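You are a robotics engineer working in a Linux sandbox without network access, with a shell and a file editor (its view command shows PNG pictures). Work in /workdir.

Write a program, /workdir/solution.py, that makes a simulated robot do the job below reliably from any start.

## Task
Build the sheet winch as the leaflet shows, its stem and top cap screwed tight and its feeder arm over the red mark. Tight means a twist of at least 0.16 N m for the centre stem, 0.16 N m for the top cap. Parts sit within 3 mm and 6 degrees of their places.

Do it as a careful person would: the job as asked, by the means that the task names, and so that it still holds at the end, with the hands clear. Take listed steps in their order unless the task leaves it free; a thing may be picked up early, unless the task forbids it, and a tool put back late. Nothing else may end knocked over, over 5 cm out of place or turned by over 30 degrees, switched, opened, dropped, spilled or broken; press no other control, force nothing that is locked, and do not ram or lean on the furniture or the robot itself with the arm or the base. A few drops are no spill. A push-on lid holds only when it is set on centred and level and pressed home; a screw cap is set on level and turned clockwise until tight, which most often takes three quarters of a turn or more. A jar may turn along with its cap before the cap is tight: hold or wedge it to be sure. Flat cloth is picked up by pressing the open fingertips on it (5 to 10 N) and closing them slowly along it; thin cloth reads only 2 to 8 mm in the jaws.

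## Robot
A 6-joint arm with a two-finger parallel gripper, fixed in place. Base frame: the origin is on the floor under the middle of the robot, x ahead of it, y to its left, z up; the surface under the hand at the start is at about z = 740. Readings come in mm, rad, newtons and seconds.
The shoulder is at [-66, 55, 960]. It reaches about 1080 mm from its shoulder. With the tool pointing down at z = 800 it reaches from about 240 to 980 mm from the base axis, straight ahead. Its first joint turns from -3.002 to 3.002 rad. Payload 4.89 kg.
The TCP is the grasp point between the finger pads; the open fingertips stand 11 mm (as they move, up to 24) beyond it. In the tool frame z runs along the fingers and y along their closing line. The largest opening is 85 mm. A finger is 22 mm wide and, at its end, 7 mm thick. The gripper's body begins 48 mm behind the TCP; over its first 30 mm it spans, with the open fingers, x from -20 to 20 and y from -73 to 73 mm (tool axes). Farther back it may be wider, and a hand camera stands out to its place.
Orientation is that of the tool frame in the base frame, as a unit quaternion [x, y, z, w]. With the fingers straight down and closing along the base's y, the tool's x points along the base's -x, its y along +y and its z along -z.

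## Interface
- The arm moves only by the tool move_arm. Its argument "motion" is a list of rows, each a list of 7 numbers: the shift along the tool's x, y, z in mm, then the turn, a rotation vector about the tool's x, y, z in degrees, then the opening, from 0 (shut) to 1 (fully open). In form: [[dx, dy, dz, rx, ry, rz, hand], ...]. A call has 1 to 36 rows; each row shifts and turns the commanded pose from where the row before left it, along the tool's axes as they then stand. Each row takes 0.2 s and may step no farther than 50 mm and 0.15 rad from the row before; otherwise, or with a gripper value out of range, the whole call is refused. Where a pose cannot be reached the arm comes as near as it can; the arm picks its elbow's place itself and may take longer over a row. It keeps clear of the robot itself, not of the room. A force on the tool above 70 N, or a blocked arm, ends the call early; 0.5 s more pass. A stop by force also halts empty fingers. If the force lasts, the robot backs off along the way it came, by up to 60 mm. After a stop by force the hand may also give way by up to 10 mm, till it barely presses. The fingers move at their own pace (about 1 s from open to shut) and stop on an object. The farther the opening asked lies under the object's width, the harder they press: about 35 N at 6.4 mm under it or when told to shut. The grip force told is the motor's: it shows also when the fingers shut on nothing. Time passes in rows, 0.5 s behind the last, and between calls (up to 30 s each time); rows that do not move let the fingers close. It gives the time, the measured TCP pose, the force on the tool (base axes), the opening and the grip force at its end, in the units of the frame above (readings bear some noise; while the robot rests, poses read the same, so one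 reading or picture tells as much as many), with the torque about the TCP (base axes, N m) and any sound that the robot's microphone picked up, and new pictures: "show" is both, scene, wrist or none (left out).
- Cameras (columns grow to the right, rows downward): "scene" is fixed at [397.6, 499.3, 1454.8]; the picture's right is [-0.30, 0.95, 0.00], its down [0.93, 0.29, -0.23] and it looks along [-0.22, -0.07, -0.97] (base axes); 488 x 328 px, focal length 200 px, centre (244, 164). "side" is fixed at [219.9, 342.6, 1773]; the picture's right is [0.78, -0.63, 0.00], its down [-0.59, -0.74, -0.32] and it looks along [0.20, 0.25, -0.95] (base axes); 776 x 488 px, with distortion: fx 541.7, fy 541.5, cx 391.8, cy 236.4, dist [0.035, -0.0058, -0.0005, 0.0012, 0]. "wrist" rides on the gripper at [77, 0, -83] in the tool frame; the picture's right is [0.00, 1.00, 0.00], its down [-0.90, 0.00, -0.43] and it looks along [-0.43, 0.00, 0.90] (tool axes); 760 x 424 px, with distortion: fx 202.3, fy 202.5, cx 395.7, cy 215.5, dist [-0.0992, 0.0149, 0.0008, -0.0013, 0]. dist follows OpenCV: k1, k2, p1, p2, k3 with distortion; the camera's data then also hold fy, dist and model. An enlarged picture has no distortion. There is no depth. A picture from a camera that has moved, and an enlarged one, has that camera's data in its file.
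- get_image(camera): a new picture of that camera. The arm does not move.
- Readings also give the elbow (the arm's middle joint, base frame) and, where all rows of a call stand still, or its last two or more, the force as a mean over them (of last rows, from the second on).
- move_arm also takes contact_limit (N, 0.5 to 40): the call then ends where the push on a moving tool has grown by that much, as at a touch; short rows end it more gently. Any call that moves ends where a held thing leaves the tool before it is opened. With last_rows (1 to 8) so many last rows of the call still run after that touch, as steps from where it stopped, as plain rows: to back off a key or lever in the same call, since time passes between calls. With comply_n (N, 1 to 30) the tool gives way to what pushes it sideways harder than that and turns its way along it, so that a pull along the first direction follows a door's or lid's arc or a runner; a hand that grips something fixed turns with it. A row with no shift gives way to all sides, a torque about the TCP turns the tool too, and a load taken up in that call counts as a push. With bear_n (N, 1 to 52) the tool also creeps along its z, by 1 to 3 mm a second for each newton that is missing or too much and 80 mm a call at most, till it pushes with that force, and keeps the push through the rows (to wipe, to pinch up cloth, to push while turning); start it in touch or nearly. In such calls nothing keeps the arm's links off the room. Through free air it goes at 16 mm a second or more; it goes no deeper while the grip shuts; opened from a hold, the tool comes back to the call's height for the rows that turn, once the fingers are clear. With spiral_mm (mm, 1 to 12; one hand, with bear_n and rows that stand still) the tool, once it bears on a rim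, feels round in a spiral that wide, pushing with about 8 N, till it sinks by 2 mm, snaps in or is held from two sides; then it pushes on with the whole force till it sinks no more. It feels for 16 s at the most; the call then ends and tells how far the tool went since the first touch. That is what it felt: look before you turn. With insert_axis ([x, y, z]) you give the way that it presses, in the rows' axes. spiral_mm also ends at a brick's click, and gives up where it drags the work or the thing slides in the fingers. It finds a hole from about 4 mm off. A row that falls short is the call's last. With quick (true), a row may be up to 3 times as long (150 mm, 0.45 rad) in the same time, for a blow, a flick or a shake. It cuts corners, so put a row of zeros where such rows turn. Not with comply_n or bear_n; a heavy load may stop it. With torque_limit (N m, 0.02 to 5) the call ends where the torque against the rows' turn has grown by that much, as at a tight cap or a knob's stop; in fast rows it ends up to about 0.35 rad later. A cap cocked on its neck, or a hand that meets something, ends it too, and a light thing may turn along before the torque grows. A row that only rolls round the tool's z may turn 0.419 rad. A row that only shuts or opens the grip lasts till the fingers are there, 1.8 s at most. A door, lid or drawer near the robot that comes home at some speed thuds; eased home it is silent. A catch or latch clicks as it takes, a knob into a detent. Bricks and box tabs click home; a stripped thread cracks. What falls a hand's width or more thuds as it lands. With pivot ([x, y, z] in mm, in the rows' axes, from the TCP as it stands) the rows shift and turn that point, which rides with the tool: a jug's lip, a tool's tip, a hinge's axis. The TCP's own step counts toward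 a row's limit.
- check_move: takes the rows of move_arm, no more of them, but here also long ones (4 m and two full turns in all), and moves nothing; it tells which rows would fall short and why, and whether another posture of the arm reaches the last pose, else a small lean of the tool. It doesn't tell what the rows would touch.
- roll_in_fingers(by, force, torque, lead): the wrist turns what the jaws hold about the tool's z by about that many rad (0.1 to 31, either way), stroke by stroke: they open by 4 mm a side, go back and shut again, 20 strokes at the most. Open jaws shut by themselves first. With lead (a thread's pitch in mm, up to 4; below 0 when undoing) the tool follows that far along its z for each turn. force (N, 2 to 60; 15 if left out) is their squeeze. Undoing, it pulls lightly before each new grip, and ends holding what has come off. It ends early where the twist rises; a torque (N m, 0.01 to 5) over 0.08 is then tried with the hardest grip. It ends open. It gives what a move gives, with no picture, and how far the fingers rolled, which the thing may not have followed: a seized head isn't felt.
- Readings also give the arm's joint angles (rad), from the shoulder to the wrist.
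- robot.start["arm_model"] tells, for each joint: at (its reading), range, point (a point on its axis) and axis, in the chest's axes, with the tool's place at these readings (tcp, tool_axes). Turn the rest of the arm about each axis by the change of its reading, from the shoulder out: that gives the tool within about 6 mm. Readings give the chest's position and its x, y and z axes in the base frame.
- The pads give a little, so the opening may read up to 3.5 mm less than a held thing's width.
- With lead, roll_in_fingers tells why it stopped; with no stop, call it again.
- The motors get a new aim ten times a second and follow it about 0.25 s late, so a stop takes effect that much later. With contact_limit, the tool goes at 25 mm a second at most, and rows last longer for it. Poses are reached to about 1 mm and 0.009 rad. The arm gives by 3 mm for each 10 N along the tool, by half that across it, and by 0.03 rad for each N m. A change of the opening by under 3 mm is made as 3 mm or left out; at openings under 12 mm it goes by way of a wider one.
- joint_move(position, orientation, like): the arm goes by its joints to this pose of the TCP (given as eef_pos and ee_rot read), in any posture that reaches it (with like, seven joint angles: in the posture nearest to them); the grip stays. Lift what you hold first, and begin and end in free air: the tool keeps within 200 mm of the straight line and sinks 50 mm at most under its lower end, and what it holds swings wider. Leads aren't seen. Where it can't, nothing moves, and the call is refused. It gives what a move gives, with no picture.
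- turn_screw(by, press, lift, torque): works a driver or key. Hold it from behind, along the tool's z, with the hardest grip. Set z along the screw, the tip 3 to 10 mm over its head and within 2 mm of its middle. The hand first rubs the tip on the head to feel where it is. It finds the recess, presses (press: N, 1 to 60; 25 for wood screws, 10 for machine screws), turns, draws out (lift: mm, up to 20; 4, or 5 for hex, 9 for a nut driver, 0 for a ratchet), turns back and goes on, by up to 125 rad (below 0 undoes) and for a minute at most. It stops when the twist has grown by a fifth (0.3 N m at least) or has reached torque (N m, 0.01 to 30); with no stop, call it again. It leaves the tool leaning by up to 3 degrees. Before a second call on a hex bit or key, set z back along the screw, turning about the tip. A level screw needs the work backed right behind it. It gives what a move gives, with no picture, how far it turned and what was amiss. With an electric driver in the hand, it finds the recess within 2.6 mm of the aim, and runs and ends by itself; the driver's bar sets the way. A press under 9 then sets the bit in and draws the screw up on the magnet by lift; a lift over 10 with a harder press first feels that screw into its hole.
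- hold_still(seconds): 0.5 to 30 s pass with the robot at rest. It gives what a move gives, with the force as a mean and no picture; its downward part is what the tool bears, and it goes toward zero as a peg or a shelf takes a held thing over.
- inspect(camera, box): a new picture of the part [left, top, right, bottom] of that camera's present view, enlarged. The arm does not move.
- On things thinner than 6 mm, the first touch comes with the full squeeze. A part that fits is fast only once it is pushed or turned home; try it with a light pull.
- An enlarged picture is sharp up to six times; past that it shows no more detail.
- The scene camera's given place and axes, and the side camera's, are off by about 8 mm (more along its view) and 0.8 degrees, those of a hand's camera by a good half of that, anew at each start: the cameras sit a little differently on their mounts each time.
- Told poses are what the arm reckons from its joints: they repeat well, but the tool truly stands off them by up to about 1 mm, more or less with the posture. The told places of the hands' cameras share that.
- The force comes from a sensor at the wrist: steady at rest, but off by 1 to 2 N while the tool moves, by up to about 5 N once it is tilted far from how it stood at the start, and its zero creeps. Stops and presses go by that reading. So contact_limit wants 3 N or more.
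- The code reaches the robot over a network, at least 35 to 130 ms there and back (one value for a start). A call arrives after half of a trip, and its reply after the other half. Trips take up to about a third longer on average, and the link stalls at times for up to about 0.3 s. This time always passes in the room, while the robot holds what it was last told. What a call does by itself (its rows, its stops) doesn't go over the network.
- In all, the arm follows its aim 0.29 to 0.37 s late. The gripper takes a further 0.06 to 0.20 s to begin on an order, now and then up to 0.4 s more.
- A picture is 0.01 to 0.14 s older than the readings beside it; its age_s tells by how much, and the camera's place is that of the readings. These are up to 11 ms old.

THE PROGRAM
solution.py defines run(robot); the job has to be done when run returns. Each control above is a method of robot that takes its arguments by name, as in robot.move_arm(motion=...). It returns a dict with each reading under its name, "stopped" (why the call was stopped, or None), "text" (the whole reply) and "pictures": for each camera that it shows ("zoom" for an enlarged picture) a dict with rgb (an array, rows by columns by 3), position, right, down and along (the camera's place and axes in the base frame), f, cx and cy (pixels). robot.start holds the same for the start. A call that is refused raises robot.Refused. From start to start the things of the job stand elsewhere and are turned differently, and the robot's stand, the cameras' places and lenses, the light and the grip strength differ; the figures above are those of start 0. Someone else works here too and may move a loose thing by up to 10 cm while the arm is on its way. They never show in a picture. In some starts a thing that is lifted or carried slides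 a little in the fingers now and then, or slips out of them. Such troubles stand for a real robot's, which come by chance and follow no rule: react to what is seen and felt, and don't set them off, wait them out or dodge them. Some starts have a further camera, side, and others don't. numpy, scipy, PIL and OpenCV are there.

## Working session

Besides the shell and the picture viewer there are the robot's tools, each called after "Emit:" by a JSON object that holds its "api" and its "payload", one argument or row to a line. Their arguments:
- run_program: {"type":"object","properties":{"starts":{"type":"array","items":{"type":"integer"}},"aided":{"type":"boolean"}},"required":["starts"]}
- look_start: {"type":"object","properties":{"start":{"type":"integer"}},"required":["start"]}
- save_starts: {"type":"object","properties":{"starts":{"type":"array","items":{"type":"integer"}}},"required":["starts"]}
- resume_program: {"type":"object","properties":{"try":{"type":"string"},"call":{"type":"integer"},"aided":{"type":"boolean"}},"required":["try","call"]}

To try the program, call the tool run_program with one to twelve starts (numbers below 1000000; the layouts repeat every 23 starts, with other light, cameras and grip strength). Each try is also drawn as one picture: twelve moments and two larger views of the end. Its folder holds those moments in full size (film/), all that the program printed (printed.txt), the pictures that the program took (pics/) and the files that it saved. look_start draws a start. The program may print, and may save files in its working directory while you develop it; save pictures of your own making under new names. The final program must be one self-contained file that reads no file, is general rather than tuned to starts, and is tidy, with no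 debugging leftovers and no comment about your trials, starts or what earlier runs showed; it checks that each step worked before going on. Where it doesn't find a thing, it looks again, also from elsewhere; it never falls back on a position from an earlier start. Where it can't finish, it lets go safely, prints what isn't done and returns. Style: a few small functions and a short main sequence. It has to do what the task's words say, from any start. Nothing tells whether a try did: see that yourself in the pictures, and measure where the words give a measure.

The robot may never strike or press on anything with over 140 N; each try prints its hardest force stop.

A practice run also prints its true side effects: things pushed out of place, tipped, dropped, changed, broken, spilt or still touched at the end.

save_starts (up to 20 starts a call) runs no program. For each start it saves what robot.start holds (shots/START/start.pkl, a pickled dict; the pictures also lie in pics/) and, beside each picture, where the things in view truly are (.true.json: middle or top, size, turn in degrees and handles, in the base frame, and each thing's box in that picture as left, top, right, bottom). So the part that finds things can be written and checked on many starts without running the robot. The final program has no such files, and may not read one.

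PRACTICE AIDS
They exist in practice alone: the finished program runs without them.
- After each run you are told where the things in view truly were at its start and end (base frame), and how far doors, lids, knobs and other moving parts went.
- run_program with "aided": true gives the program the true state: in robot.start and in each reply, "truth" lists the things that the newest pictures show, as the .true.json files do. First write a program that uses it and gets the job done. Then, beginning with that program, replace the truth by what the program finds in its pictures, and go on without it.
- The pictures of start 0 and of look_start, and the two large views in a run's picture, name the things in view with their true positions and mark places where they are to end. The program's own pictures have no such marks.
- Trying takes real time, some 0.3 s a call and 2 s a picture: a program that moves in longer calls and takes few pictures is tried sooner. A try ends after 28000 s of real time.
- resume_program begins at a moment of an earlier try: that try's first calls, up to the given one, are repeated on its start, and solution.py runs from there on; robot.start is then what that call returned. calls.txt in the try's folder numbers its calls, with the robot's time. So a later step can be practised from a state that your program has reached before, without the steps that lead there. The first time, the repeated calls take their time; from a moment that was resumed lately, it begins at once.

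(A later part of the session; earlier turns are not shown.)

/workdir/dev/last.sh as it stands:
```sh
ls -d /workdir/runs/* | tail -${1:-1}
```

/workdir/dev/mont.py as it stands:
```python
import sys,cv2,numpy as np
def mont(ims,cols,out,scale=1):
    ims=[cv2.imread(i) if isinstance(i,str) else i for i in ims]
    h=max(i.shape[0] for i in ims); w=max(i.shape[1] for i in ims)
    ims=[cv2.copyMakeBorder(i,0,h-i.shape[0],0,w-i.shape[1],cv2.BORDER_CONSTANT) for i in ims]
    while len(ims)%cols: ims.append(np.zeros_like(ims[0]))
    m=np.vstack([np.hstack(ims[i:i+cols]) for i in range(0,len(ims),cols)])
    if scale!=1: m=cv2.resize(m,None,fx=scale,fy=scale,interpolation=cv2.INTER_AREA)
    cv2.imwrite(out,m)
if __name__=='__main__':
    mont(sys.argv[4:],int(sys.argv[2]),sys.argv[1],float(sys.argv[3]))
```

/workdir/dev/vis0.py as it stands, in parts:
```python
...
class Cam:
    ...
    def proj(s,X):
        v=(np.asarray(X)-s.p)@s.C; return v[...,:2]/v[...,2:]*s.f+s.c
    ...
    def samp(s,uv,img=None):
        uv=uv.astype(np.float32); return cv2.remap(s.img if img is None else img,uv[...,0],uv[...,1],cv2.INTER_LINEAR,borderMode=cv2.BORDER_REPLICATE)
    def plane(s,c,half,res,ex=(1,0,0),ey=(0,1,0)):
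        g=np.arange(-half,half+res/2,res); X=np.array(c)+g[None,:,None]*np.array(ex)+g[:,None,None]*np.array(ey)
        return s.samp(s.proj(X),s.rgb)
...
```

View /workdir/pics/m.png

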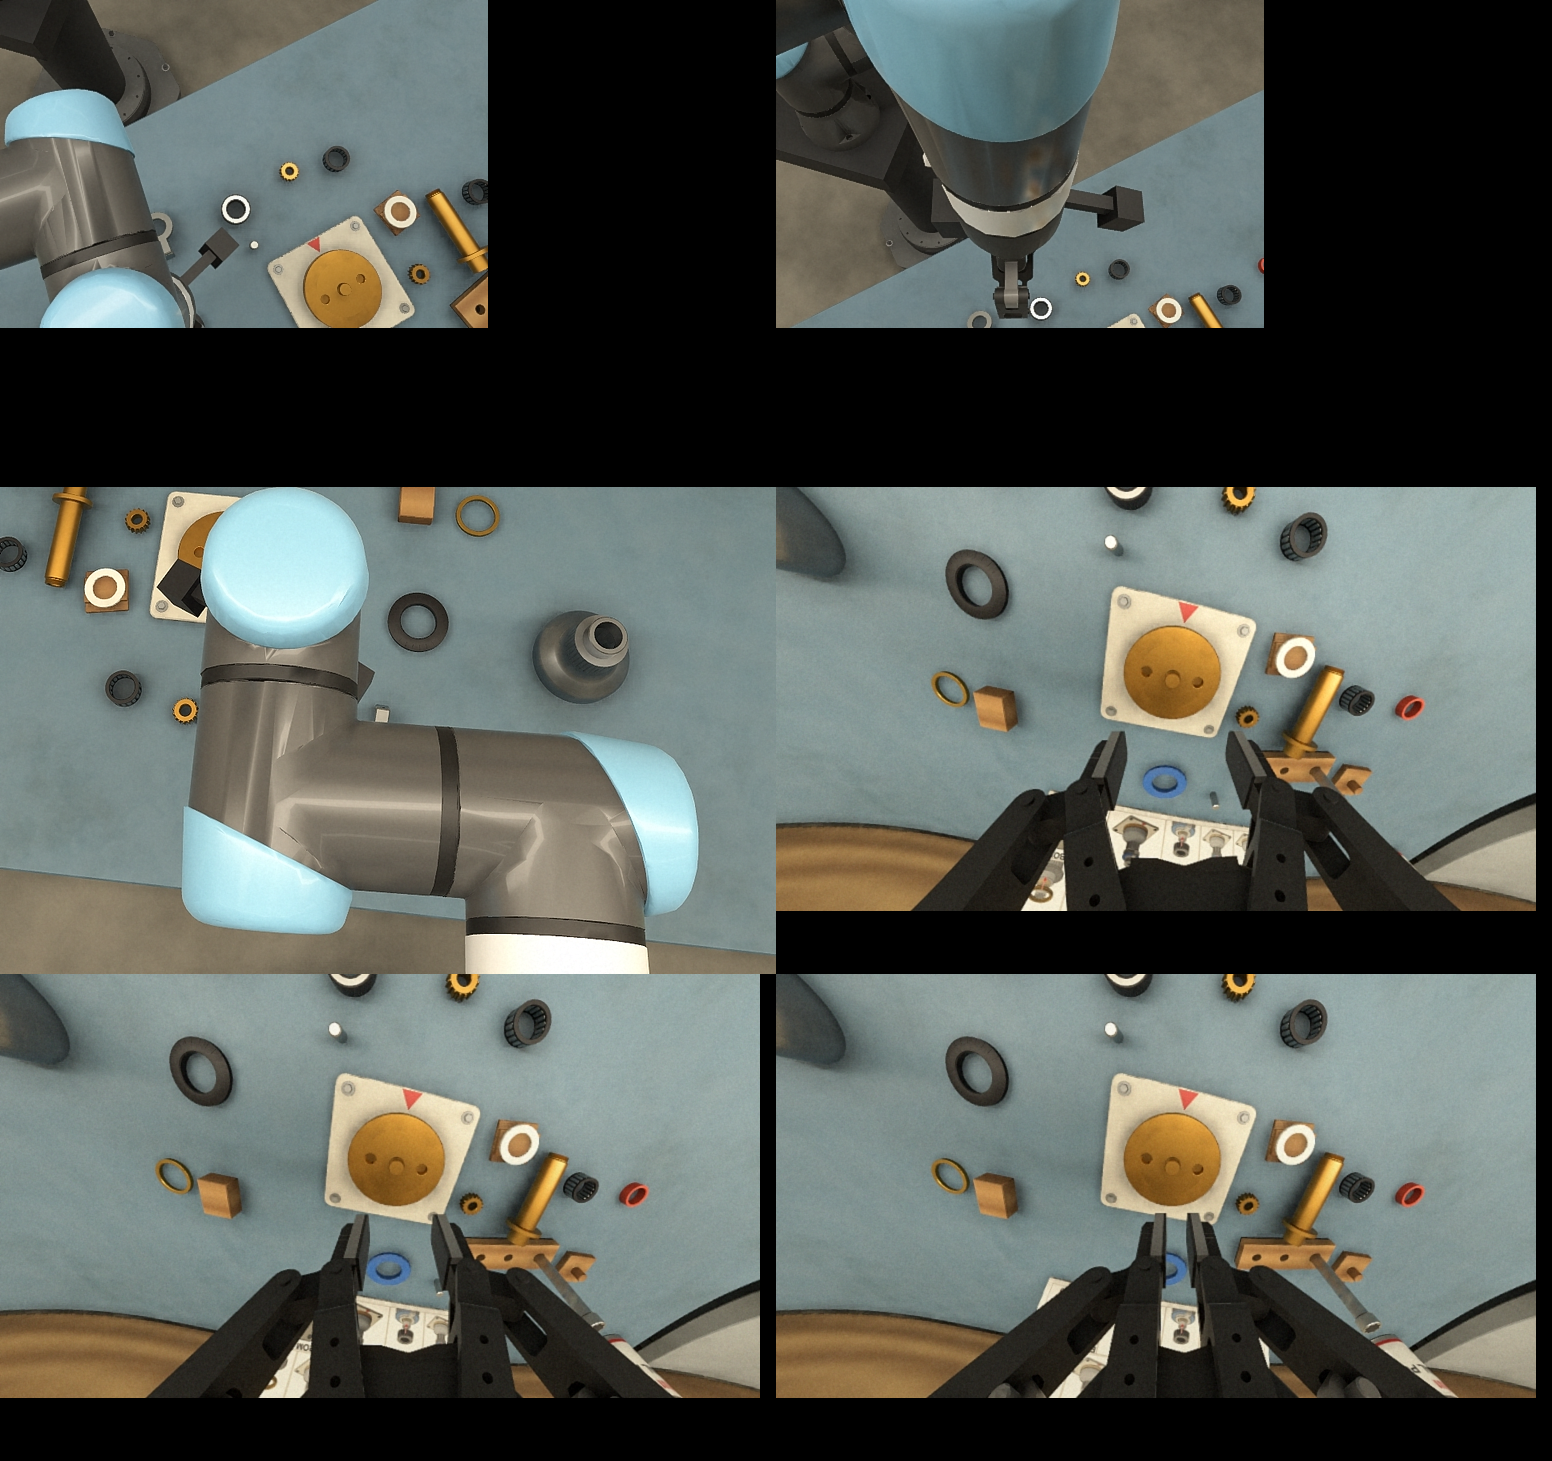

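```bash
cd /workdir; cat > dev/t3.py <<'EOF'
import sys; sys.path.insert(0,'dev')
from vis0 import *; from mont import mont
from scipy.optimize import minimize
from scipy.signal import find_peaks
np.set_printoptions(suppress=True,linewidth=200)
L=pickle.load(open('runs/003_start0/log.pkl','rb'))[10:]
T=pickle.load(open('runs/003_start0/log.pkl','rb'))
import json
T=json.load(open('shots/0/pics/000_side.true.json'))['things']
cal=np.load('dev/cal0.npy')[:6]; ims=[]
for l,t in zip(L,T):
    if t['name'] in ('centre stem','feeder arm'): continue
    c=Cam(l[3],cal); P=np.array([*t['centre'][:2],t['foot_top_z'][1]+.5]); R=t['size'][0]/2+2
    if 'drum' in t['name'] and R>40: R=23
    a=np.arange(120)*2*np.pi/120; e=np.stack([np.cos(a),np.sin(a),0*a],1); rs=np.arange(3,R,.05)
    def prof(xy):
        X=np.r_[xy,P[2]]+rs[None,:,None]*e[:,None]; I=c.samp(c.proj(X)); g=np.linalg.norm(I[:,4:]-I[:,:-4],axis=2); return np.sqrt(g).mean(0)
    best=max(((prof(P[:2]+[x,y])**4).sum(),x,y) for x in np.arange(-2,2.1,.5) for y in np.arange(-2,2.1,.5))
    s=minimize(lambda xy:-(prof(P[:2]+xy)**4).sum(),best[1:],method='Nelder-Mead',options=dict(initial_simplex=np.array(best[1:])+[[0,0],[.3,0],[0,.3]]))
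    p=prof(P[:2]+s.x); k,_=find_peaks(p,prominence=.3)
    print(t['name'],s.x.round(2),(c.p-P).round(),[(round(float(rs[i+2]),2),round(float(p[i]),1)) for i in k])
    ims.append(c.plane(np.r_[P[:2]+s.x,P[2]],R+2,(R+2)/190)[:,:,::-1])
mont(ims,4,'pics/m.png')
EOF
python3 dev/t3.py
```

```text
gear pin [0.93 0.16] [ -32. -148.  276.] [(3.9, 1.6), (5.7, 3.9)]
winch gear [0.29 1.04] [  5.   1. 230.] [(6.45, 4.6), (7.25, 9.7), (12.25, 10.2), (13.65, 3.8), (14.55, 2.9)]
gear pin [0.69 1.56] [  5.   0. 214.] [(4.8, 10.7), (6.0, 4.2)]
winch gear [0.78 1.84] [  4.   1. 229.] [(6.4, 4.4), (7.25, 8.8), (12.25, 9.6), (13.65, 3.6), (14.55, 3.0)]
main shaft [0.47 1.92] [  52. -127.  114.] [(7.85, 3.3), (10.55, 3.2), (11.9, 2.5)]
drum washer [-0.05  1.22] [  5.  -0. 224.] [(13.25, 2.6), (14.1, 8.9), (15.0, 5.7), (23.55, 9.2)]
roller bearing [-0.19  1.55] [  9. -10. 223.] [(13.95, 3.6), (14.8, 4.9), (18.85, 4.6)]
roller bearing [-0.31  1.1 ] [  5.   1. 224.] [(13.25, 4.1), (13.9, 3.7), (14.8, 5.5), (18.85, 4.5)]
bearing spacer [0.41 1.43] [ 25. -66. 231.] [(10.4, 1.8), (14.0, 5.6), (14.85, 4.5), (18.2, 5.5)]
ribbed drum [0.15 0.35] [  5.   0. 148.] [(12.9, 2.5), (14.6, 7.4), (19.05, 6.2), (19.9, 6.6)]
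lower jaw [-0.3   1.55] [  3.   1. 235.] [(18.5, 1.9), (19.95, 2.6), (20.55, 4.3), (21.65, 4.5), (34.65, 5.1)]
stripper ring [0.28 0.76] [  4.   1. 237.] [(18.85, 2.3), (20.45, 4.4), (21.35, 8.8), (25.5, 9.0)]
upper jaw [1.16 1.04] [  93. -163.  232.] [(13.9, 1.5), (20.5, 4.2), (34.85, 3.7)]
top cap [-0.25  0.91] [  5.   1. 225.] [(11.45, 1.8), (12.55, 3.5), (13.4, 4.7), (15.0, 10.4), (20.15, 10.4), (21.55, 4.3), (22.05, 6.4)]
```

View /workdir/pics/m.png

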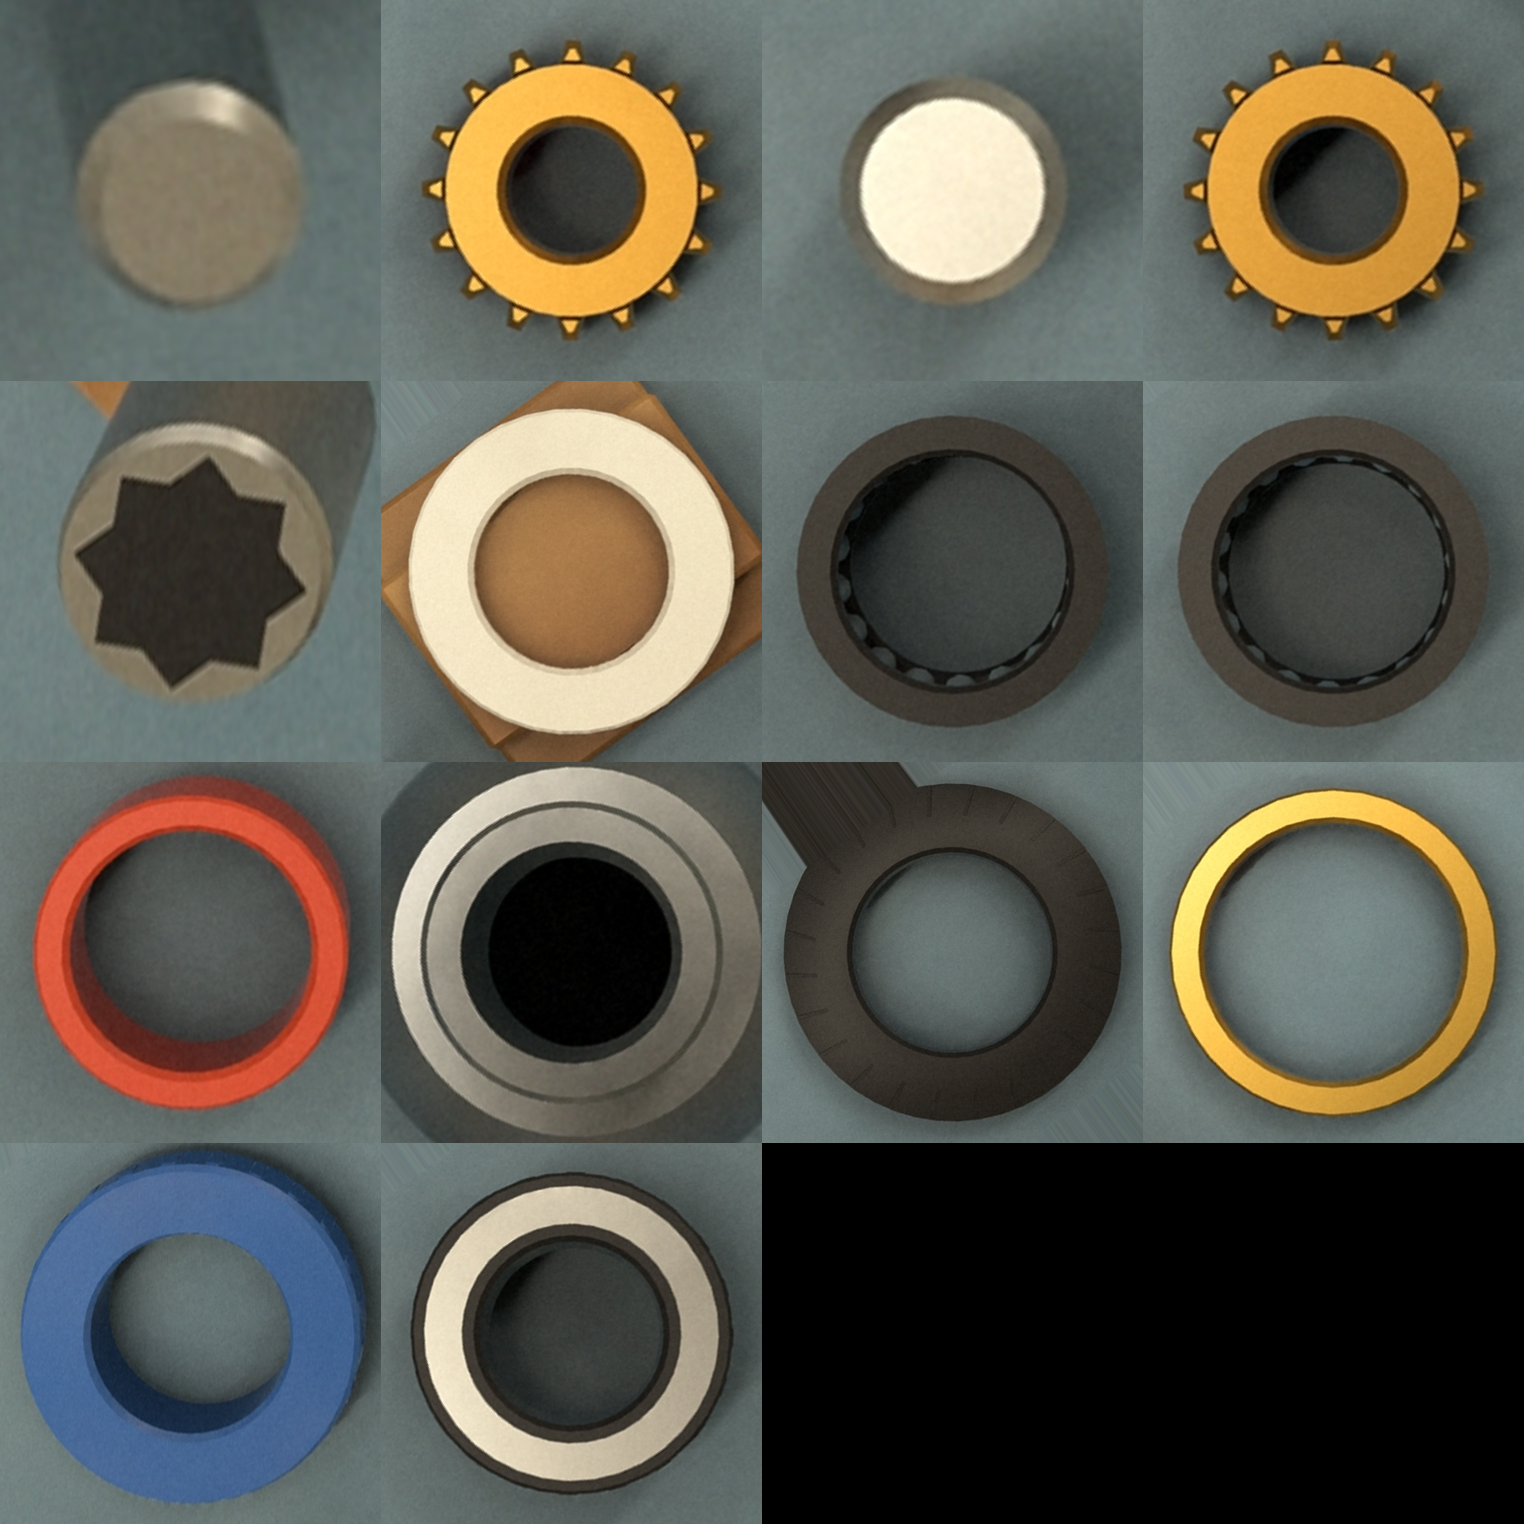

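```bash
cd /workdir; cat > dev/lib1.py <<'EOF'
import numpy as np, cv2, pickle
from scipy.spatial.transform import Rotation as Rot
from scipy.optimize import least_squares, minimize
np.set_printoptions(suppress=True,linewidth=200,precision=2)
UP=np.array([0,0,1.])
def rv(v): return Rot.from_rotvec(v).as_matrix()
def down(yaw):
    c,s=np.cos(yaw),np.sin(yaw)
    return np.array([[c,s,0],[s,-c,0],[0,0,-1.]])
def unit(v): return v/np.linalg.norm(v)
def wrap(a): return (a+np.pi)%(2*np.pi)-np.pi
def azim(p): return np.arctan2(p[1],p[0]-60)-np.arcsin(134/np.hypot(p[1],p[0]-60))
def split(p,R):
    z=R[:,2]; ax=np.cross(-UP,z); t=ax/max(np.linalg.norm(ax),1e-9)*np.arccos(np.clip(-z[2],-1,1))
    x=rv(-t)@R[:,0]; a=azim(p)+np.pi
    return t,a+wrap(np.arctan2(x[1],x[0])-a)
def reach(w): return np.interp(w,[0,15,25,35,45,55,65,75,85],[24.3,24.5,24.3,23.4,22,20.3,17.8,14.9,11.2])
class Hand:
    def __init__(s,robot):
        s.r=robot; s.hand=1.0; s.read(robot.start); s.ap,s.aR=s.p,s.R; s.hand=min(1,s.width/85)
    def read(s,o):
        s.o=o; s.p=np.array(o['eef_pos'],float); s.R=Rot.from_quat(o['ee_rot']).as_matrix(); s.width=o['gripper_width']; s.F=np.array(o['ft_force']); return o
    def sync(s): s.ap,s.aR=s.p,s.R
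    def rows(s,p,R,step,turn=.13):
        t0,y0=split(s.ap,s.aR); t1,y1=split(p,R)
        n=max(1,int(np.ceil(max(np.linalg.norm(p-s.ap)/step,(np.linalg.norm(t1-t0)+abs(y1-y0))/turn))))
        out=[]; q,Q=s.ap,s.aR
        for k in np.arange(1,n+1)/n:
            q2=s.ap+k*(p-s.ap); Q2=rv(t0+k*(t1-t0))@down(y0+k*(y1-y0))
            out.append([*map(float,Q.T@(q2-q)),*map(float,Rot.from_matrix(Q.T@Q2).as_rotvec(degrees=True)),s.hand]); q,Q=q2,Q2
        return out
    def go(s,p,R=None,step=45,rest=0,**kw):
        p=np.array(p,float); R=s.aR if R is None else R
        rows=s.rows(p,R,step)+[[0.]*6+[s.hand]]*rest
        for i in range(0,len(rows),36):
            o=s.read(s.r.move_arm(motion=rows[i:i+36],**kw))
            if o['stopped']: break
        if o['stopped']:
            d=unit(p-s.ap); s.ap=s.ap+d*(d@(s.p-s.ap)); s.aR=R
            if np.linalg.norm(s.ap-s.p)>2: print('STOP off line',o['stopped']); s.sync()
        else: s.ap,s.aR=p,R
        if np.linalg.norm(s.ap-s.p)>3: print('SHORT',s.ap,s.p)
        return o
    def grip(s,w,n=1):
        s.hand=float(np.clip(w/85,0,1))
        return s.read(s.r.move_arm(motion=[[0,0,0,0,0,0,s.hand]]*n))
    def exact(s,p,R=None):
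        p=np.array(p,float); s.go(p,R,rest=1)
        for i in range(3):
            e=p-s.p
            if np.linalg.norm(e[:2])<.45: break
            s.go(s.ap+.7*e,rest=1); s.ap=p
        return s.p-p
    def zoom(s,P,mag=6):
        c=s.p+s.R@np.array([77,0,-83.])
        C=s.R@np.array([[0,1,0],[-.9029,0,-.4298],[-.4298,0,.9029]]).T
        v=C.T@(np.array(P)-c); x,y=v[0]/v[2],v[1]/v[2]; r2=x*x+y*y; k=1-.0992*r2+.0149*r2*r2
        u,w=395.7+202.3*x*k,215.5+202.5*y*k
        a,b=380/mag,212/mag
        u=np.clip(u,a,760-a); w=np.clip(w,b,424-b)
        return Cam(s.r.inspect(camera='wrist',box=[int(u-a),int(w-b),int(u+a),int(w+b)])['pictures']['zoom'],CAL)
    def say(s,tag): print(tag,'t',s.o['time'],s.p,'F',s.F,'T',s.o['wrist_torque'],'w',s.width,s.o['grip_force'],s.o['stopped'] and s.o['stopped'][:200], [l for l in s.o['text'].split('\n') if 'sound' in l or 'heard' in l])
CAL=np.r_[-3.48,.16,5.27,np.radians([-.56,.37,-.03])]
class Cam:
    def __init__(s,pic,cal=np.zeros(6)):
        s.pic=pic; u,_,v=np.linalg.svd(np.array([pic['right'],pic['down'],pic['along']]).T); s.C0=u@v
        s.p0=np.array(pic['position'],float); s.f=pic['f']; s.c=np.array([pic['cx'],pic['cy']]); s.rgb=pic['rgb']; s.set(cal)
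        s.img=cv2.GaussianBlur(s.rgb.astype(np.float32),(0,0),0.8)
    def set(s,cal):
        s.p=s.p0+s.C0@cal[:3]; s.C=s.C0@rv(cal[3:6]); return s
    def proj(s,X):
        v=(np.asarray(X)-s.p)@s.C; return v[...,:2]/v[...,2:]*s.f+s.c
    def samp(s,uv,img=None):
        uv=uv.astype(np.float32); return cv2.remap(s.img if img is None else img,uv[...,0],uv[...,1],cv2.INTER_LINEAR,borderMode=cv2.BORDER_REPLICATE)
RAD={'gear pin':[4.8,6],'winch gear':[6.45,7.25,12.25],'main shaft':[10,11],'drum washer':[14.1,15,23.55],'roller bearing':[14.8,18.85],'bearing spacer':[14,14.85,18.2],
'ribbed drum':[14.6,19.05,19.9],'lower jaw':[20.55,21.65,34.65],'stripper ring':[20.45,21.35,25.5],'upper jaw':[20.5,21.5,34.85],'top cap':[13.4,15,20.15,22.05]}
def fit(c,P,radii,span=3):
    a=np.arange(90)*2*np.pi/90; e=np.stack([np.cos(a),np.sin(a),0*a],1); rs=np.array(radii)
    def sc(xy,d):
        X=P+np.r_[xy,0]; I=[c.samp(c.proj(X+(rs+k)[None,:,None]*e[:,None])) for k in (-d,d)]
        return np.sqrt(np.linalg.norm(I[0]-I[1],axis=2)).mean()
    g=np.arange(-span,span+.1,.5); x=np.array(max((sc([x,y],.5),x,y) for x in g for y in g)[1:])
    s=minimize(lambda xy:-sc(xy,.2),x,method='Nelder-Mead',options=dict(initial_simplex=x+[[0,0],[.3,0],[0,.3]],xatol=.02,fatol=.01))
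    return P+np.r_[s.x,0],-s.fun
BASE=np.array([374.98,672.83,762.5]); BYAW=np.radians(-45.12); EH=np.array([np.cos(BYAW),np.sin(BYAW),0])
def truth(h,name):
    T=[t for t in h.r.get_image(camera='side')['truth'] if t['name']==name]
    return T
def over(h,p,R,z=910):
    if h.ap[2]<z-1: h.go([*h.ap[:2],z])
    h.go([p[0],p[1],max(z,p[2])],R,rest=1)
def pick(h,t,yaw,tipz,width,squeeze=8,margin=14,Z=910):
    P=np.array([*t['centre'][:2],t['foot_top_z'][1]+.5])
    h.hand=min(85,width+margin)/85
    R=down(azim(P)+np.pi+2.7); over(h,P-77*R[:,0],R,Z)
    P2,sc=fit(h.zoom(P,5 if width<60 else 4),P,RAD[t['name']]); print(t['name'],'fit',P2-P,sc); P=P2
    R=down(yaw); over(h,P,R,Z); z=tipz+reach(width)
    print(' exact',h.exact([*P[:2],P[2]+35],R))
    h.go([*P[:2],z],step=10,contact_limit=6); h.say(' down')
    h.grip(width-squeeze); h.say(' grip')
    off=h.R.T@(P-h.p); off[1]=0; print(' off',off)
    h.go([*h.ap[:2],Z]); h.say(' up')
    return off
EOF
cat > dev/e5.py <<'EOF'
def run(robot):
    h=Hand(robot); T=robot.start['truth']
    pins=[t for t in T if t['name']=='gear pin']; gears=[t for t in T if t['name']=='winch gear']
    def place(off,xy,topz,yaw,hov,width):
        R=down(yaw); p=np.r_[xy,topz]-R@off
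        over(h,p,R); print(' exact',h.exact(p+UP*hov,R))
        h.zoom(h.p+h.R@off,3)
        h.go(p-UP*3,step=2,contact_limit=8); h.say(' ins'); print('  short by',h.p[2]-p[2])
        if h.p[2]-p[2]>6:
            h.read(robot.move_arm(motion=[[0.]*6+[h.hand]]*2,bear_n=8,spiral_mm=3)); h.sync(); h.say(' spiral'); print(h.o['text'].split('\n')[-1]); print('  short by',h.p[2]-p[2])
        h.grip(width+10); h.go(h.ap+UP*40); h.zoom(np.r_[xy,topz],4)
    pins=pins[::-1]
    off=pick(h,pins[0],BYAW+np.pi*1.5,757,12); place(off,(BASE+29.54*EH)[:2],762.5+17,BYAW,20,12)
    print(truth(h,'gear pin'))
    off=pick(h,gears[0],BYAW+np.pi*1.5,742,29); place(off,(BASE+29.54*EH)[:2],762.5+14,BYAW,25,29)
    print(truth(h,'winch gear'))
    off=pick(h,gears[1],BYAW+np.pi*1.5+.5,742,29); place(off,(BASE+29.54*EH+40*np.cross(UP,EH))[:2],762.5+14,BYAW,25,29)
EOF
cat dev/lib1.py dev/e5.py > solution.py
```

```text
(no output)
```

Emit:
{"api": "run_program", "payload": {
  "starts": [0],
  "aided": true
}}

```text
start 0: the program ran to its end; ended at 91 s after 54 calls; force stops 0; side effects: none; picture: runs/008_start0/film.png
truly, at the start (base frame, mm): gear pin middle [430.0, 892.0, 754.0], turned -103.0 degrees; winch gear middle [230.0, 557.0, 747.0], turned -134.0 degrees; gear pin middle [352.0, 534.0, 754.0], turned 144.0 degrees; winch gear middle [322.0, 776.0, 747.0], turned -45.0 degrees; main shaft middle [266.0, 921.0, 807.0], turned -36.0 degrees; drum washer middle [243.0, 729.0, 756.0], turned -36.0 degrees; roller bearing middle [179.0, 837.0, 750.0], turned -171.0 degrees; roller bearing middle [191.0, 621.0, 750.0], turned 74.0 degrees; bearing spacer middle [96.0, 905.0, 746.0], turned 125.0 degrees; ribbed drum middle [615.0, 323.0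, 795.0], turned -33.0 degrees; lower jaw middle [501.0, 470.0, 744.0], turned -175.0 degrees; stripper ring middle [644.0, 524.0, 743.0], turned -140.0 degrees; upper jaw middle [481.0, 818.0, 745.0], turned -38.0 degrees; feeder arm middle [379.0, 400.0, 744.0], turned 132.0 degrees; centre stem middle [245.0, 812.0, 760.0], turned 145.0 degrees; top cap middle [310.0, 495.0, 749.0], turned -178.0 degrees
truly, at the end (base frame, mm): gear pin middle [430.0, 892.0, 754.0], turned -103.0 degrees; winch gear middle [395.0, 651.0, 769.0], turned -45.0 degrees; gear pin middle [396.0, 651.0, 766.0], turned -121.0 degrees; winch gear middle [424.0, 679.0, 769.0], turned 16.0 degrees; main shaft middle [266.0, 921.0, 807.0], turned -36.0 degrees; drum washer middle [243.0, 729.0, 756.0], turned -36.0 degrees; roller bearing middle [179.0, 837.0, 750.0], turned -171.0 degrees; roller bearing middle [191.0, 621.0, 750.0], turned 74.0 degrees; bearing spacer middle [96.0, 905.0, 746.0], turned 125.0 degrees; ribbed drum middle [615.0, 323.0, 795.0], turned -33.0 degrees; stripper ring middle [644.0, 524.0, 743.0], turned -140.0 degrees; upper jaw middle [481.0, 818.0, 745.0], turned -38.0 degrees; feeder arm middle [379.0, 400.0, 744.0], turned 132.0 degrees; centre stem middle [245.0, 812.0, 760.0], turned 145.0 degrees; top cap middle [310.0, 495.0, 749.0], turned -178.0 degrees; washer rest middle [243.0, 729.0, 747.0], turned -36.0 degrees
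gear pin fit [0.73 1.37 0.  ] 8.675540924072266
 exact [-0.13 -0.07  0.4 ]
 down t 16.3 [353.  536.  782.1] F [-0.2  0.2  0.4] T [0.0, -0.04, 0.04] w 26.4 0.1 None []
 grip t 17.6 [353.  536.  782.1] F [-0.3  0.   0.4] T [0.01, -0.06, 0.04] w 11.6 26.7 None []
 off [ 0.65  0.   12.6 ]
 up t 18.9 [352.8 535.3 910.1] F [-0.1  0.5 -0.2] T [-0.09, 0.0, -0.01] w 11.6 26.5 None []
 exact [ 0.34  0.14 -0.5 ]
 ins t 29.4 [395.5 652.3 794.1] F [-0.1  0.3  1.1] T [-0.01, -0.06, 0.0] w 11.6 27.0 stopped in row 12: the force on the tool changed by as much as was asked; the commanded pose now lies on the row's line, as far along as the tool got []
  short by 2.0000778423834618
[{'name': 'gear pin', 'centre': [430.0, 892.0, 754.0], 'size': [12.0, 12.0, 29.0], 'yaw': -103.0, 'tilt': 0, 'foot_top_z': [740.0, 769.0]}, {'name': 'gear pin', 'centre': [396.0, 651.0, 766.0], 'size': [12.0, 12.0, 29.0], 'yaw': -126.0, 'tilt': 0, 'foot_top_z': [752.0, 781.0]}]
winch gear fit [0.58 0.88 0.  ] 10.431305885314941
 exact [-0.08  0.02 -0.9 ]
 down t 44.5 [230.3 558.3 765.4] F [-0.1 -0.1  0.5] T [0.01, -0.04, -0.01] w 42.8 0.1 None []
 grip t 46.6 [230.2 558.4 765.5] F [0.  0.  0.6] T [0.01, 0.0, 0.0] w 28.4 34.0 None []
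 off [ 0.09  0.   11.  ]
 up t 48.1 [230.3 558.  909.1] F [ 0.   0.2 -0.9] T [-0.04, 0.0, 0.0] w 28.4 34.6 None []
 exact [ 0.44 -0.06  0.4 ]
SHORT [395.76 651.96 784.5 ] [395.9 651.7 787.6]
 ins t 58.9 [395.9 651.7 787.6] F [-0.4 -0.9  5.7] T [-0.03, 0.02, 0.0] w 28.4 33.8 None []
  short by 0.09876753188973453
[{'name': 'winch gear', 'centre': [396.0, 651.0, 769.0], 'size': [29.0, 29.0, 14.0], 'yaw': -44.0, 'tilt': 0, 'foot_top_z': [762.0, 776.0]}, {'name': 'winch gear', 'centre': [322.0, 776.0, 747.0], 'size': [29.0, 29.0, 14.0], 'yaw': -45.0, 'tilt': 0, 'foot_top_z': [740.0, 754.0]}]
winch gear fit [0.34 1.55 0.  ] 8.98327350616455
 exact [ 0.16 -0.45 -0.3 ]
 down t 77.1 [322.3 777.2 765.6] F [-0.7  0.4  0.5] T [-0.05, -0.1, 0.01] w 43.5 0.2 None []
 grip t 79.0 [322.3 777.1 765.8] F [-0.6  0.4  0.3] T [-0.05, -0.1, 0.02] w 28.4 33.6 None []
 off [-0.48  0.   11.3 ]
 up t 80.5 [322.1 777.4 909.8] F [-0.6  0.3 -0.7] T [-0.05, -0.09, 0.0] w 28.4 33.5 None []
 exact [ 0.09 -0.08 -1.1 ]
SHORT [424.51 679.78 784.8 ] [424.6 679.9 787.8]
 ins t 88.3 [424.6 679.9 787.8] F [-1.6 -1.   6.5] T [-0.11, -0.04, 0.02] w 28.4 34.0 None []
  short by 0.0012905803845342234
```

```bash
cd /workdir; D=$(sh dev/last.sh); cat $D/printed.txt | cut -c1-260;  python3 dev/mont.py pics/m.png 3 .66 $D/pics/*_zoom.png
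```

```text
gear pin fit [0.73 1.37 0.  ] 8.675540924072266
 exact [-0.13 -0.07  0.4 ]
 down t 16.3 [353.  536.  782.1] F [-0.2  0.2  0.4] T [0.0, -0.04, 0.04] w 26.4 0.1 None []
 grip t 17.6 [353.  536.  782.1] F [-0.3  0.   0.4] T [0.01, -0.06, 0.04] w 11.6 26.7 None []
 off [ 0.65  0.   12.6 ]
 up t 18.9 [352.8 535.3 910.1] F [-0.1  0.5 -0.2] T [-0.09, 0.0, -0.01] w 11.6 26.5 None []
 exact [ 0.34  0.14 -0.5 ]
 ins t 29.4 [395.5 652.3 794.1] F [-0.1  0.3  1.1] T [-0.01, -0.06, 0.0] w 11.6 27.0 stopped in row 12: the force on the tool changed by as much as was asked; the commanded pose now lies on the row's line, as far along as the tool got []
  short by 2.0000778423834618
[{'name': 'gear pin', 'centre': [430.0, 892.0, 754.0], 'size': [12.0, 12.0, 29.0], 'yaw': -103.0, 'tilt': 0, 'foot_top_z': [740.0, 769.0]}, {'name': 'gear pin', 'centre': [396.0, 651.0, 766.0], 'size': [12.0, 12.0, 29.0], 'yaw': -126.0, 'tilt': 0, 'foot_top_z'
winch gear fit [0.58 0.88 0.  ] 10.431305885314941
 exact [-0.08  0.02 -0.9 ]
 down t 44.5 [230.3 558.3 765.4] F [-0.1 -0.1  0.5] T [0.01, -0.04, -0.01] w 42.8 0.1 None []
 grip t 46.6 [230.2 558.4 765.5] F [0.  0.  0.6] T [0.01, 0.0, 0.0] w 28.4 34.0 None []
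 off [ 0.09  0.   11.  ]
 up t 48.1 [230.3 558.  909.1] F [ 0.   0.2 -0.9] T [-0.04, 0.0, 0.0] w 28.4 34.6 None []
 exact [ 0.44 -0.06  0.4 ]
SHORT [395.76 651.96 784.5 ] [395.9 651.7 787.6]
 ins t 58.9 [395.9 651.7 787.6] F [-0.4 -0.9  5.7] T [-0.03, 0.02, 0.0] w 28.4 33.8 None []
  short by 0.09876753188973453
[{'name': 'winch gear', 'centre': [396.0, 651.0, 769.0], 'size': [29.0, 29.0, 14.0], 'yaw': -44.0, 'tilt': 0, 'foot_top_z': [762.0, 776.0]}, {'name': 'winch gear', 'centre': [322.0, 776.0, 747.0], 'size': [29.0, 29.0, 14.0], 'yaw': -45.0, 'tilt': 0, 'foot_top_
winch gear fit [0.34 1.55 0.  ] 8.98327350616455
 exact [ 0.16 -0.45 -0.3 ]
 down t 77.1 [322.3 777.2 765.6] F [-0.7  0.4  0.5] T [-0.05, -0.1, 0.01] w 43.5 0.2 None []
 grip t 79.0 [322.3 777.1 765.8] F [-0.6  0.4  0.3] T [-0.05, -0.1, 0.02] w 28.4 33.6 None []
 off [-0.48  0.   11.3 ]
 up t 80.5 [322.1 777.4 909.8] F [-0.6  0.3 -0.7] T [-0.05, -0.09, 0.0] w 28.4 33.5 None []
 exact [ 0.09 -0.08 -1.1 ]
SHORT [424.51 679.78 784.8 ] [424.6 679.9 787.8]
 ins t 88.3 [424.6 679.9 787.8] F [-1.6 -1.   6.5] T [-0.11, -0.04, 0.02] w 28.4 34.0 None []
  short by 0.0012905803845342234
```

View /workdir/pics/m.png

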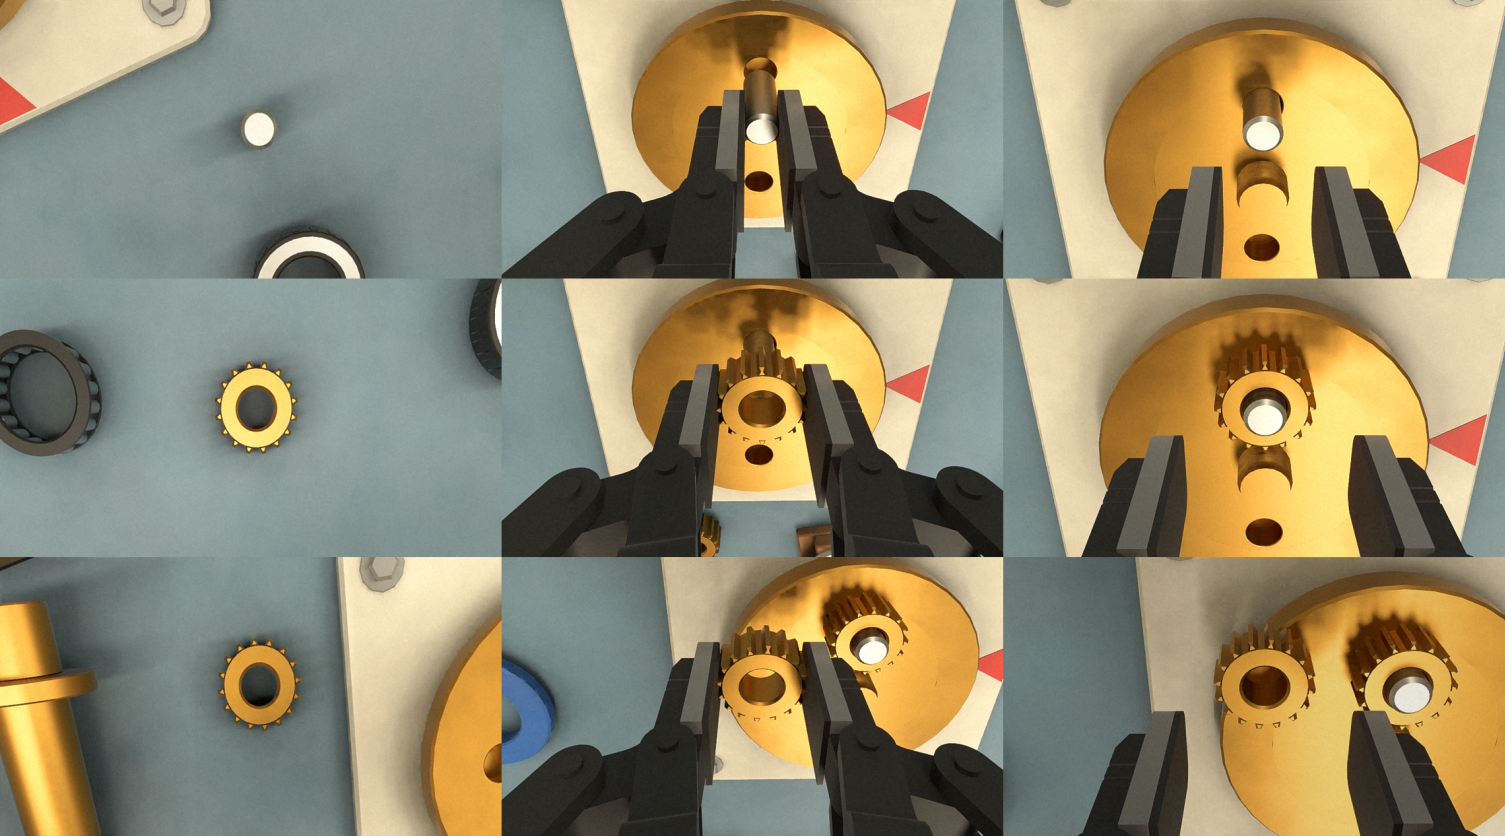

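```bash
cd /workdir; cat > dev/t4.py <<'EOF'
import sys; sys.path.insert(0,'dev')
from vis0 import *; from mont import mont
np.set_printoptions(suppress=True,linewidth=200)
L=pickle.load(open('runs/003_start0/log.pkl','rb'))[10:]; L2=pickle.load(open('runs/004_start0/log.pkl','rb'))
cal=np.load('dev/cal0.npy')[:6]
def grid(im,half,res,st=10):
    im=np.ascontiguousarray(im[:,:,::-1])
    for g in np.arange(-200,201,st):
        k=int(round((g+half)/res))
        if 0<=k<im.shape[0]:
            ov=im.copy(); cv2.line(ov,(k,0),(k,im.shape[0]),(255,255,255),1); cv2.line(ov,(0,k),(im.shape[0],k),(255,255,255),1); im=cv2.addWeighted(ov,.25,im,.75,0)
            cv2.putText(im,str(g),(k+1,10),0,.35,(0,255,255)); cv2.putText(im,str(g),(0,k-1),0,.35,(0,255,255))
    return im
ims=[]
az=np.radians(-125); u=np.array([np.cos(az)*np.cos(.105),np.sin(az)*np.cos(.105),-np.sin(.105)])
for z in (L[14][3],L2[7][3]):
    c=Cam(z,cal); P=np.array([245,813,760.5]); v=np.cross(c.p-P,u); v/=np.linalg.norm(v)
    ims.append(grid(c.plane(P,76,.2,u,v),76,.2))
c=Cam(L2[5][3],cal); P=np.array([615,323.5,795.5]); v=np.cross(c.p-P,[0,0,1]); v/=np.linalg.norm(v)
ims.append(grid(c.plane(P,76,.2,v,(0,0,-1)),76,.2))
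az=np.radians(42); u=np.array([np.cos(az)*np.cos(.335),np.sin(az)*np.cos(.335),np.sin(.335)]); v=np.cross([0,0,1],u); v/=np.linalg.norm(v)
n=np.cross(u,v); P=np.array([379,401,744.5])+n*14-u*10
c=Cam(L[13][3],cal); ims.append(grid(c.plane(P,50,.132,u,v),50,.132)); print(P,n)
mont(ims,2,'pics/m.png')
EOF
python3 dev/t4.py
```

```text
[368.56114015 391.60080837 754.43405264] [-0.24432311 -0.21998951  0.94441031]
```

View /workdir/pics/m.png

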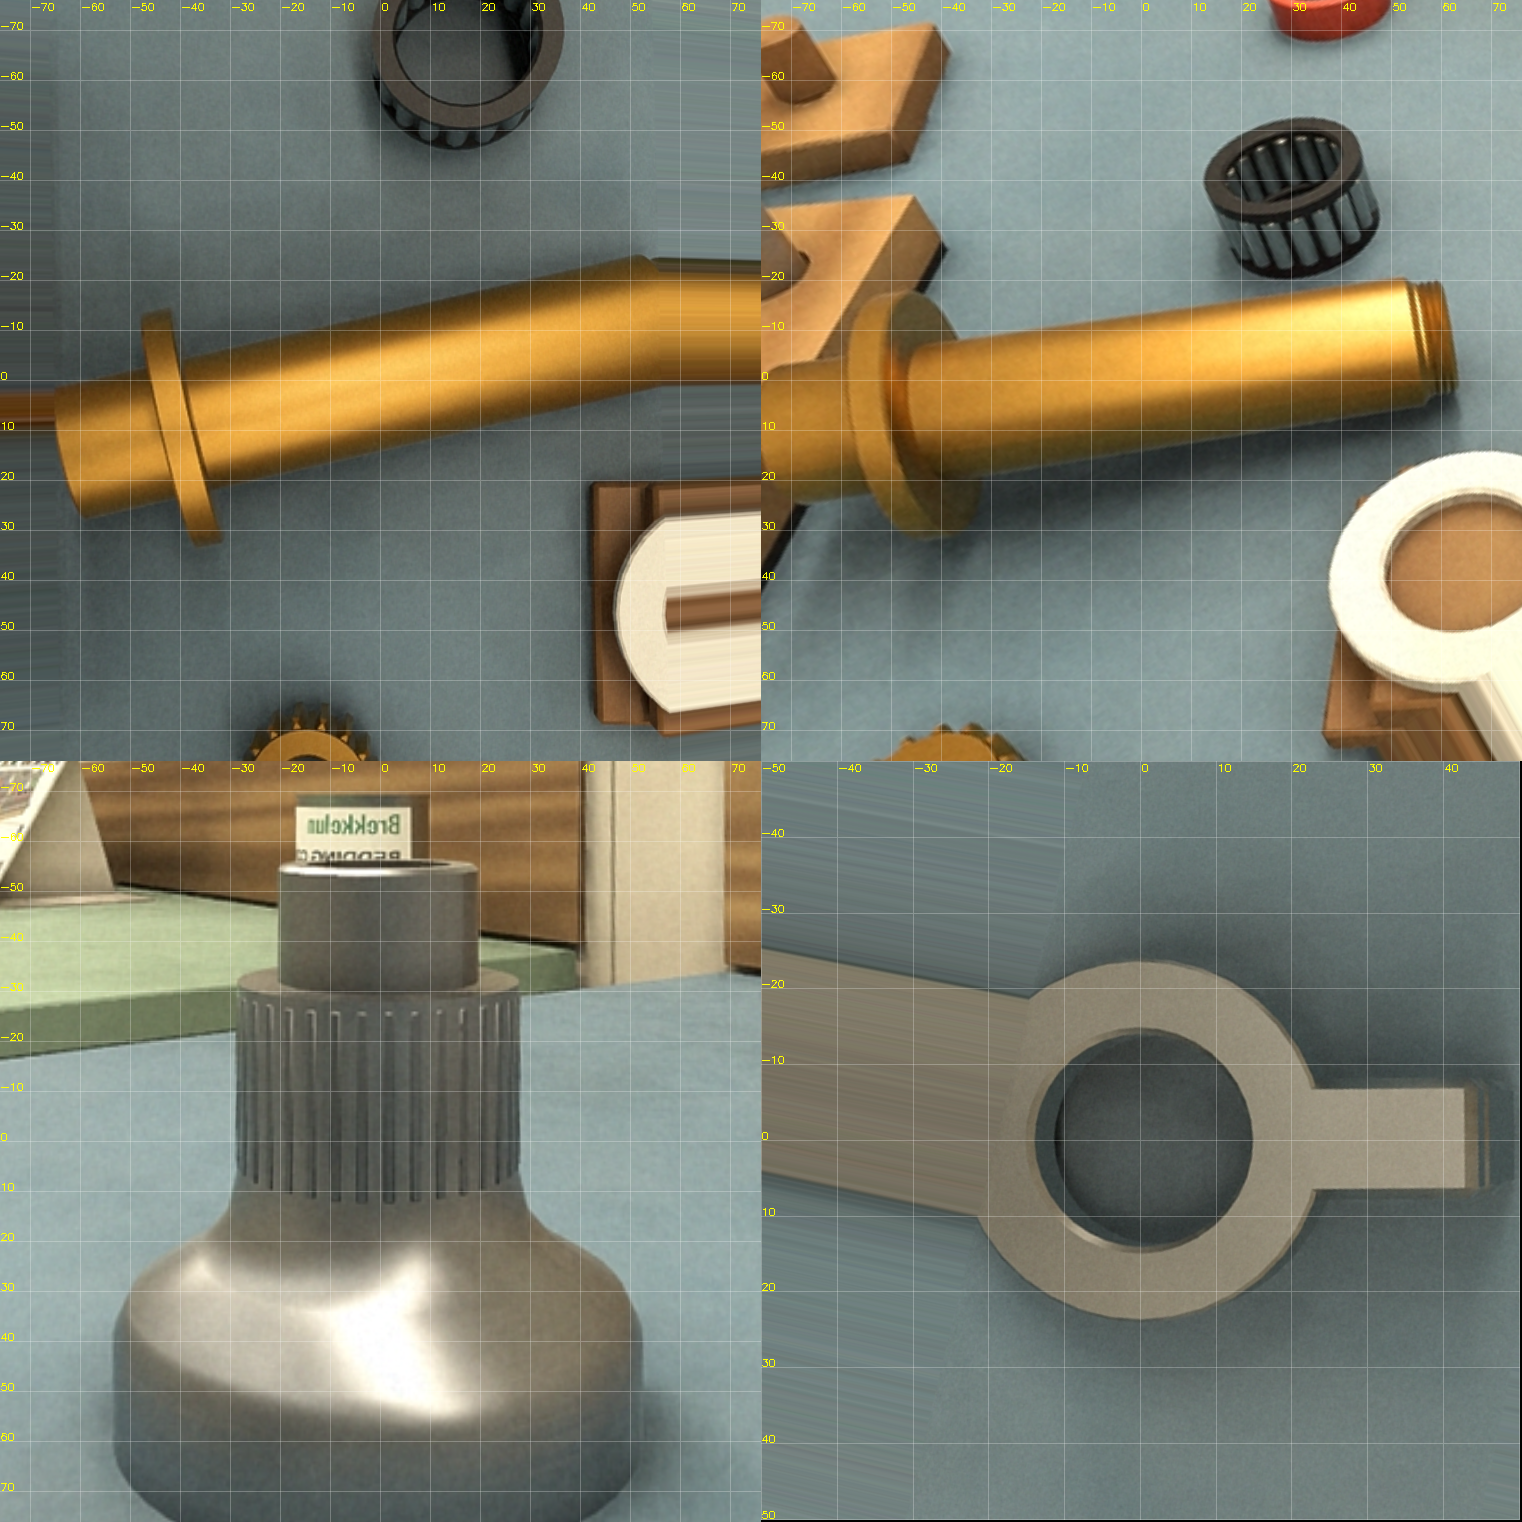

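```bash
cd /workdir; cat > dev/e6.py <<'EOF'
def run(robot):
    h=Hand(robot)
    az=np.radians(-137.7); u=np.array([np.cos(az)*np.cos(.105),np.sin(az)*np.cos(.105),-np.sin(.105)])
    P=np.array([245,813,760.5]); hd=np.array([np.cos(az),np.sin(az),0]); a=np.radians(48)
    z=-(UP*np.cos(a)+hd*np.sin(a)); x=-hd*np.cos(a)+UP*np.sin(a); R=np.array([x,np.cross(z,x),z]).T
    G=P+u*5
    p=G-z*(24-11)
    h.hand=45/85
    over(h,p-z*60,R,950); h.go(p-z*60); print(h.exact(p-z*25)); h.zoom(P,2)
    h.go(p,step=10,contact_limit=6); h.say('down'); h.grip(0); h.say('grip')
    uo=h.R.T@u; foot=h.R.T@(P-63*u-h.p); foot[1]=0; uo[1]=0; uo=unit(uo); print(uo,foot)
    h.go(h.ap+UP*40,step=15); h.go([*h.ap[:2],960],rest=2); h.say('up'); h.zoom(h.p+h.R@(foot+50*uo),1.5)
    print(truth(h,'centre stem'))
    w=np.cross(UP,EH)
    B=np.array([uo,[0,1,0],np.cross(uo,[0,1,0])]).T
    for sg in (1,-1):
        y=sg*EH; R=np.array([UP,y,np.cross(UP,y)]).T@B.T
        if R[:,2]@w>0: break
    p=BASE-R@foot
    h.go([*p[:2],960],R); print(h.exact(p+UP*20)); h.say('hover'); h.zoom(BASE+UP*40,1.7); print(truth(h,'centre stem'))
    h.go(p,step=2,contact_limit=6); h.say('ins'); print('short',h.p[2]-p[2]); print(truth(h,'centre stem'))
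    h.grip(45); h.say('open'); print(truth(h,'centre stem'))
    h.go(h.ap-R[:,2]*50); h.go([*h.ap[:2],980]); R=down(BYAW+np.pi*1.5); h.go([*BASE[:2],980],R)
    h.zoom(BASE+UP*100,2)
    h.go([*BASE[:2],762+126-5],step=10,contact_limit=6); h.say('regrip')
    for i in range(3):
        h.read(robot.roll_in_fingers(by=20,force=20,torque=0.25,lead=1.5)); h.say('roll'); print(h.o['text']); print(truth(h,'centre stem'))
        if h.o['stopped']: break
EOF
cat dev/lib1.py dev/e6.py > solution.py
```

```text
(no output)
```

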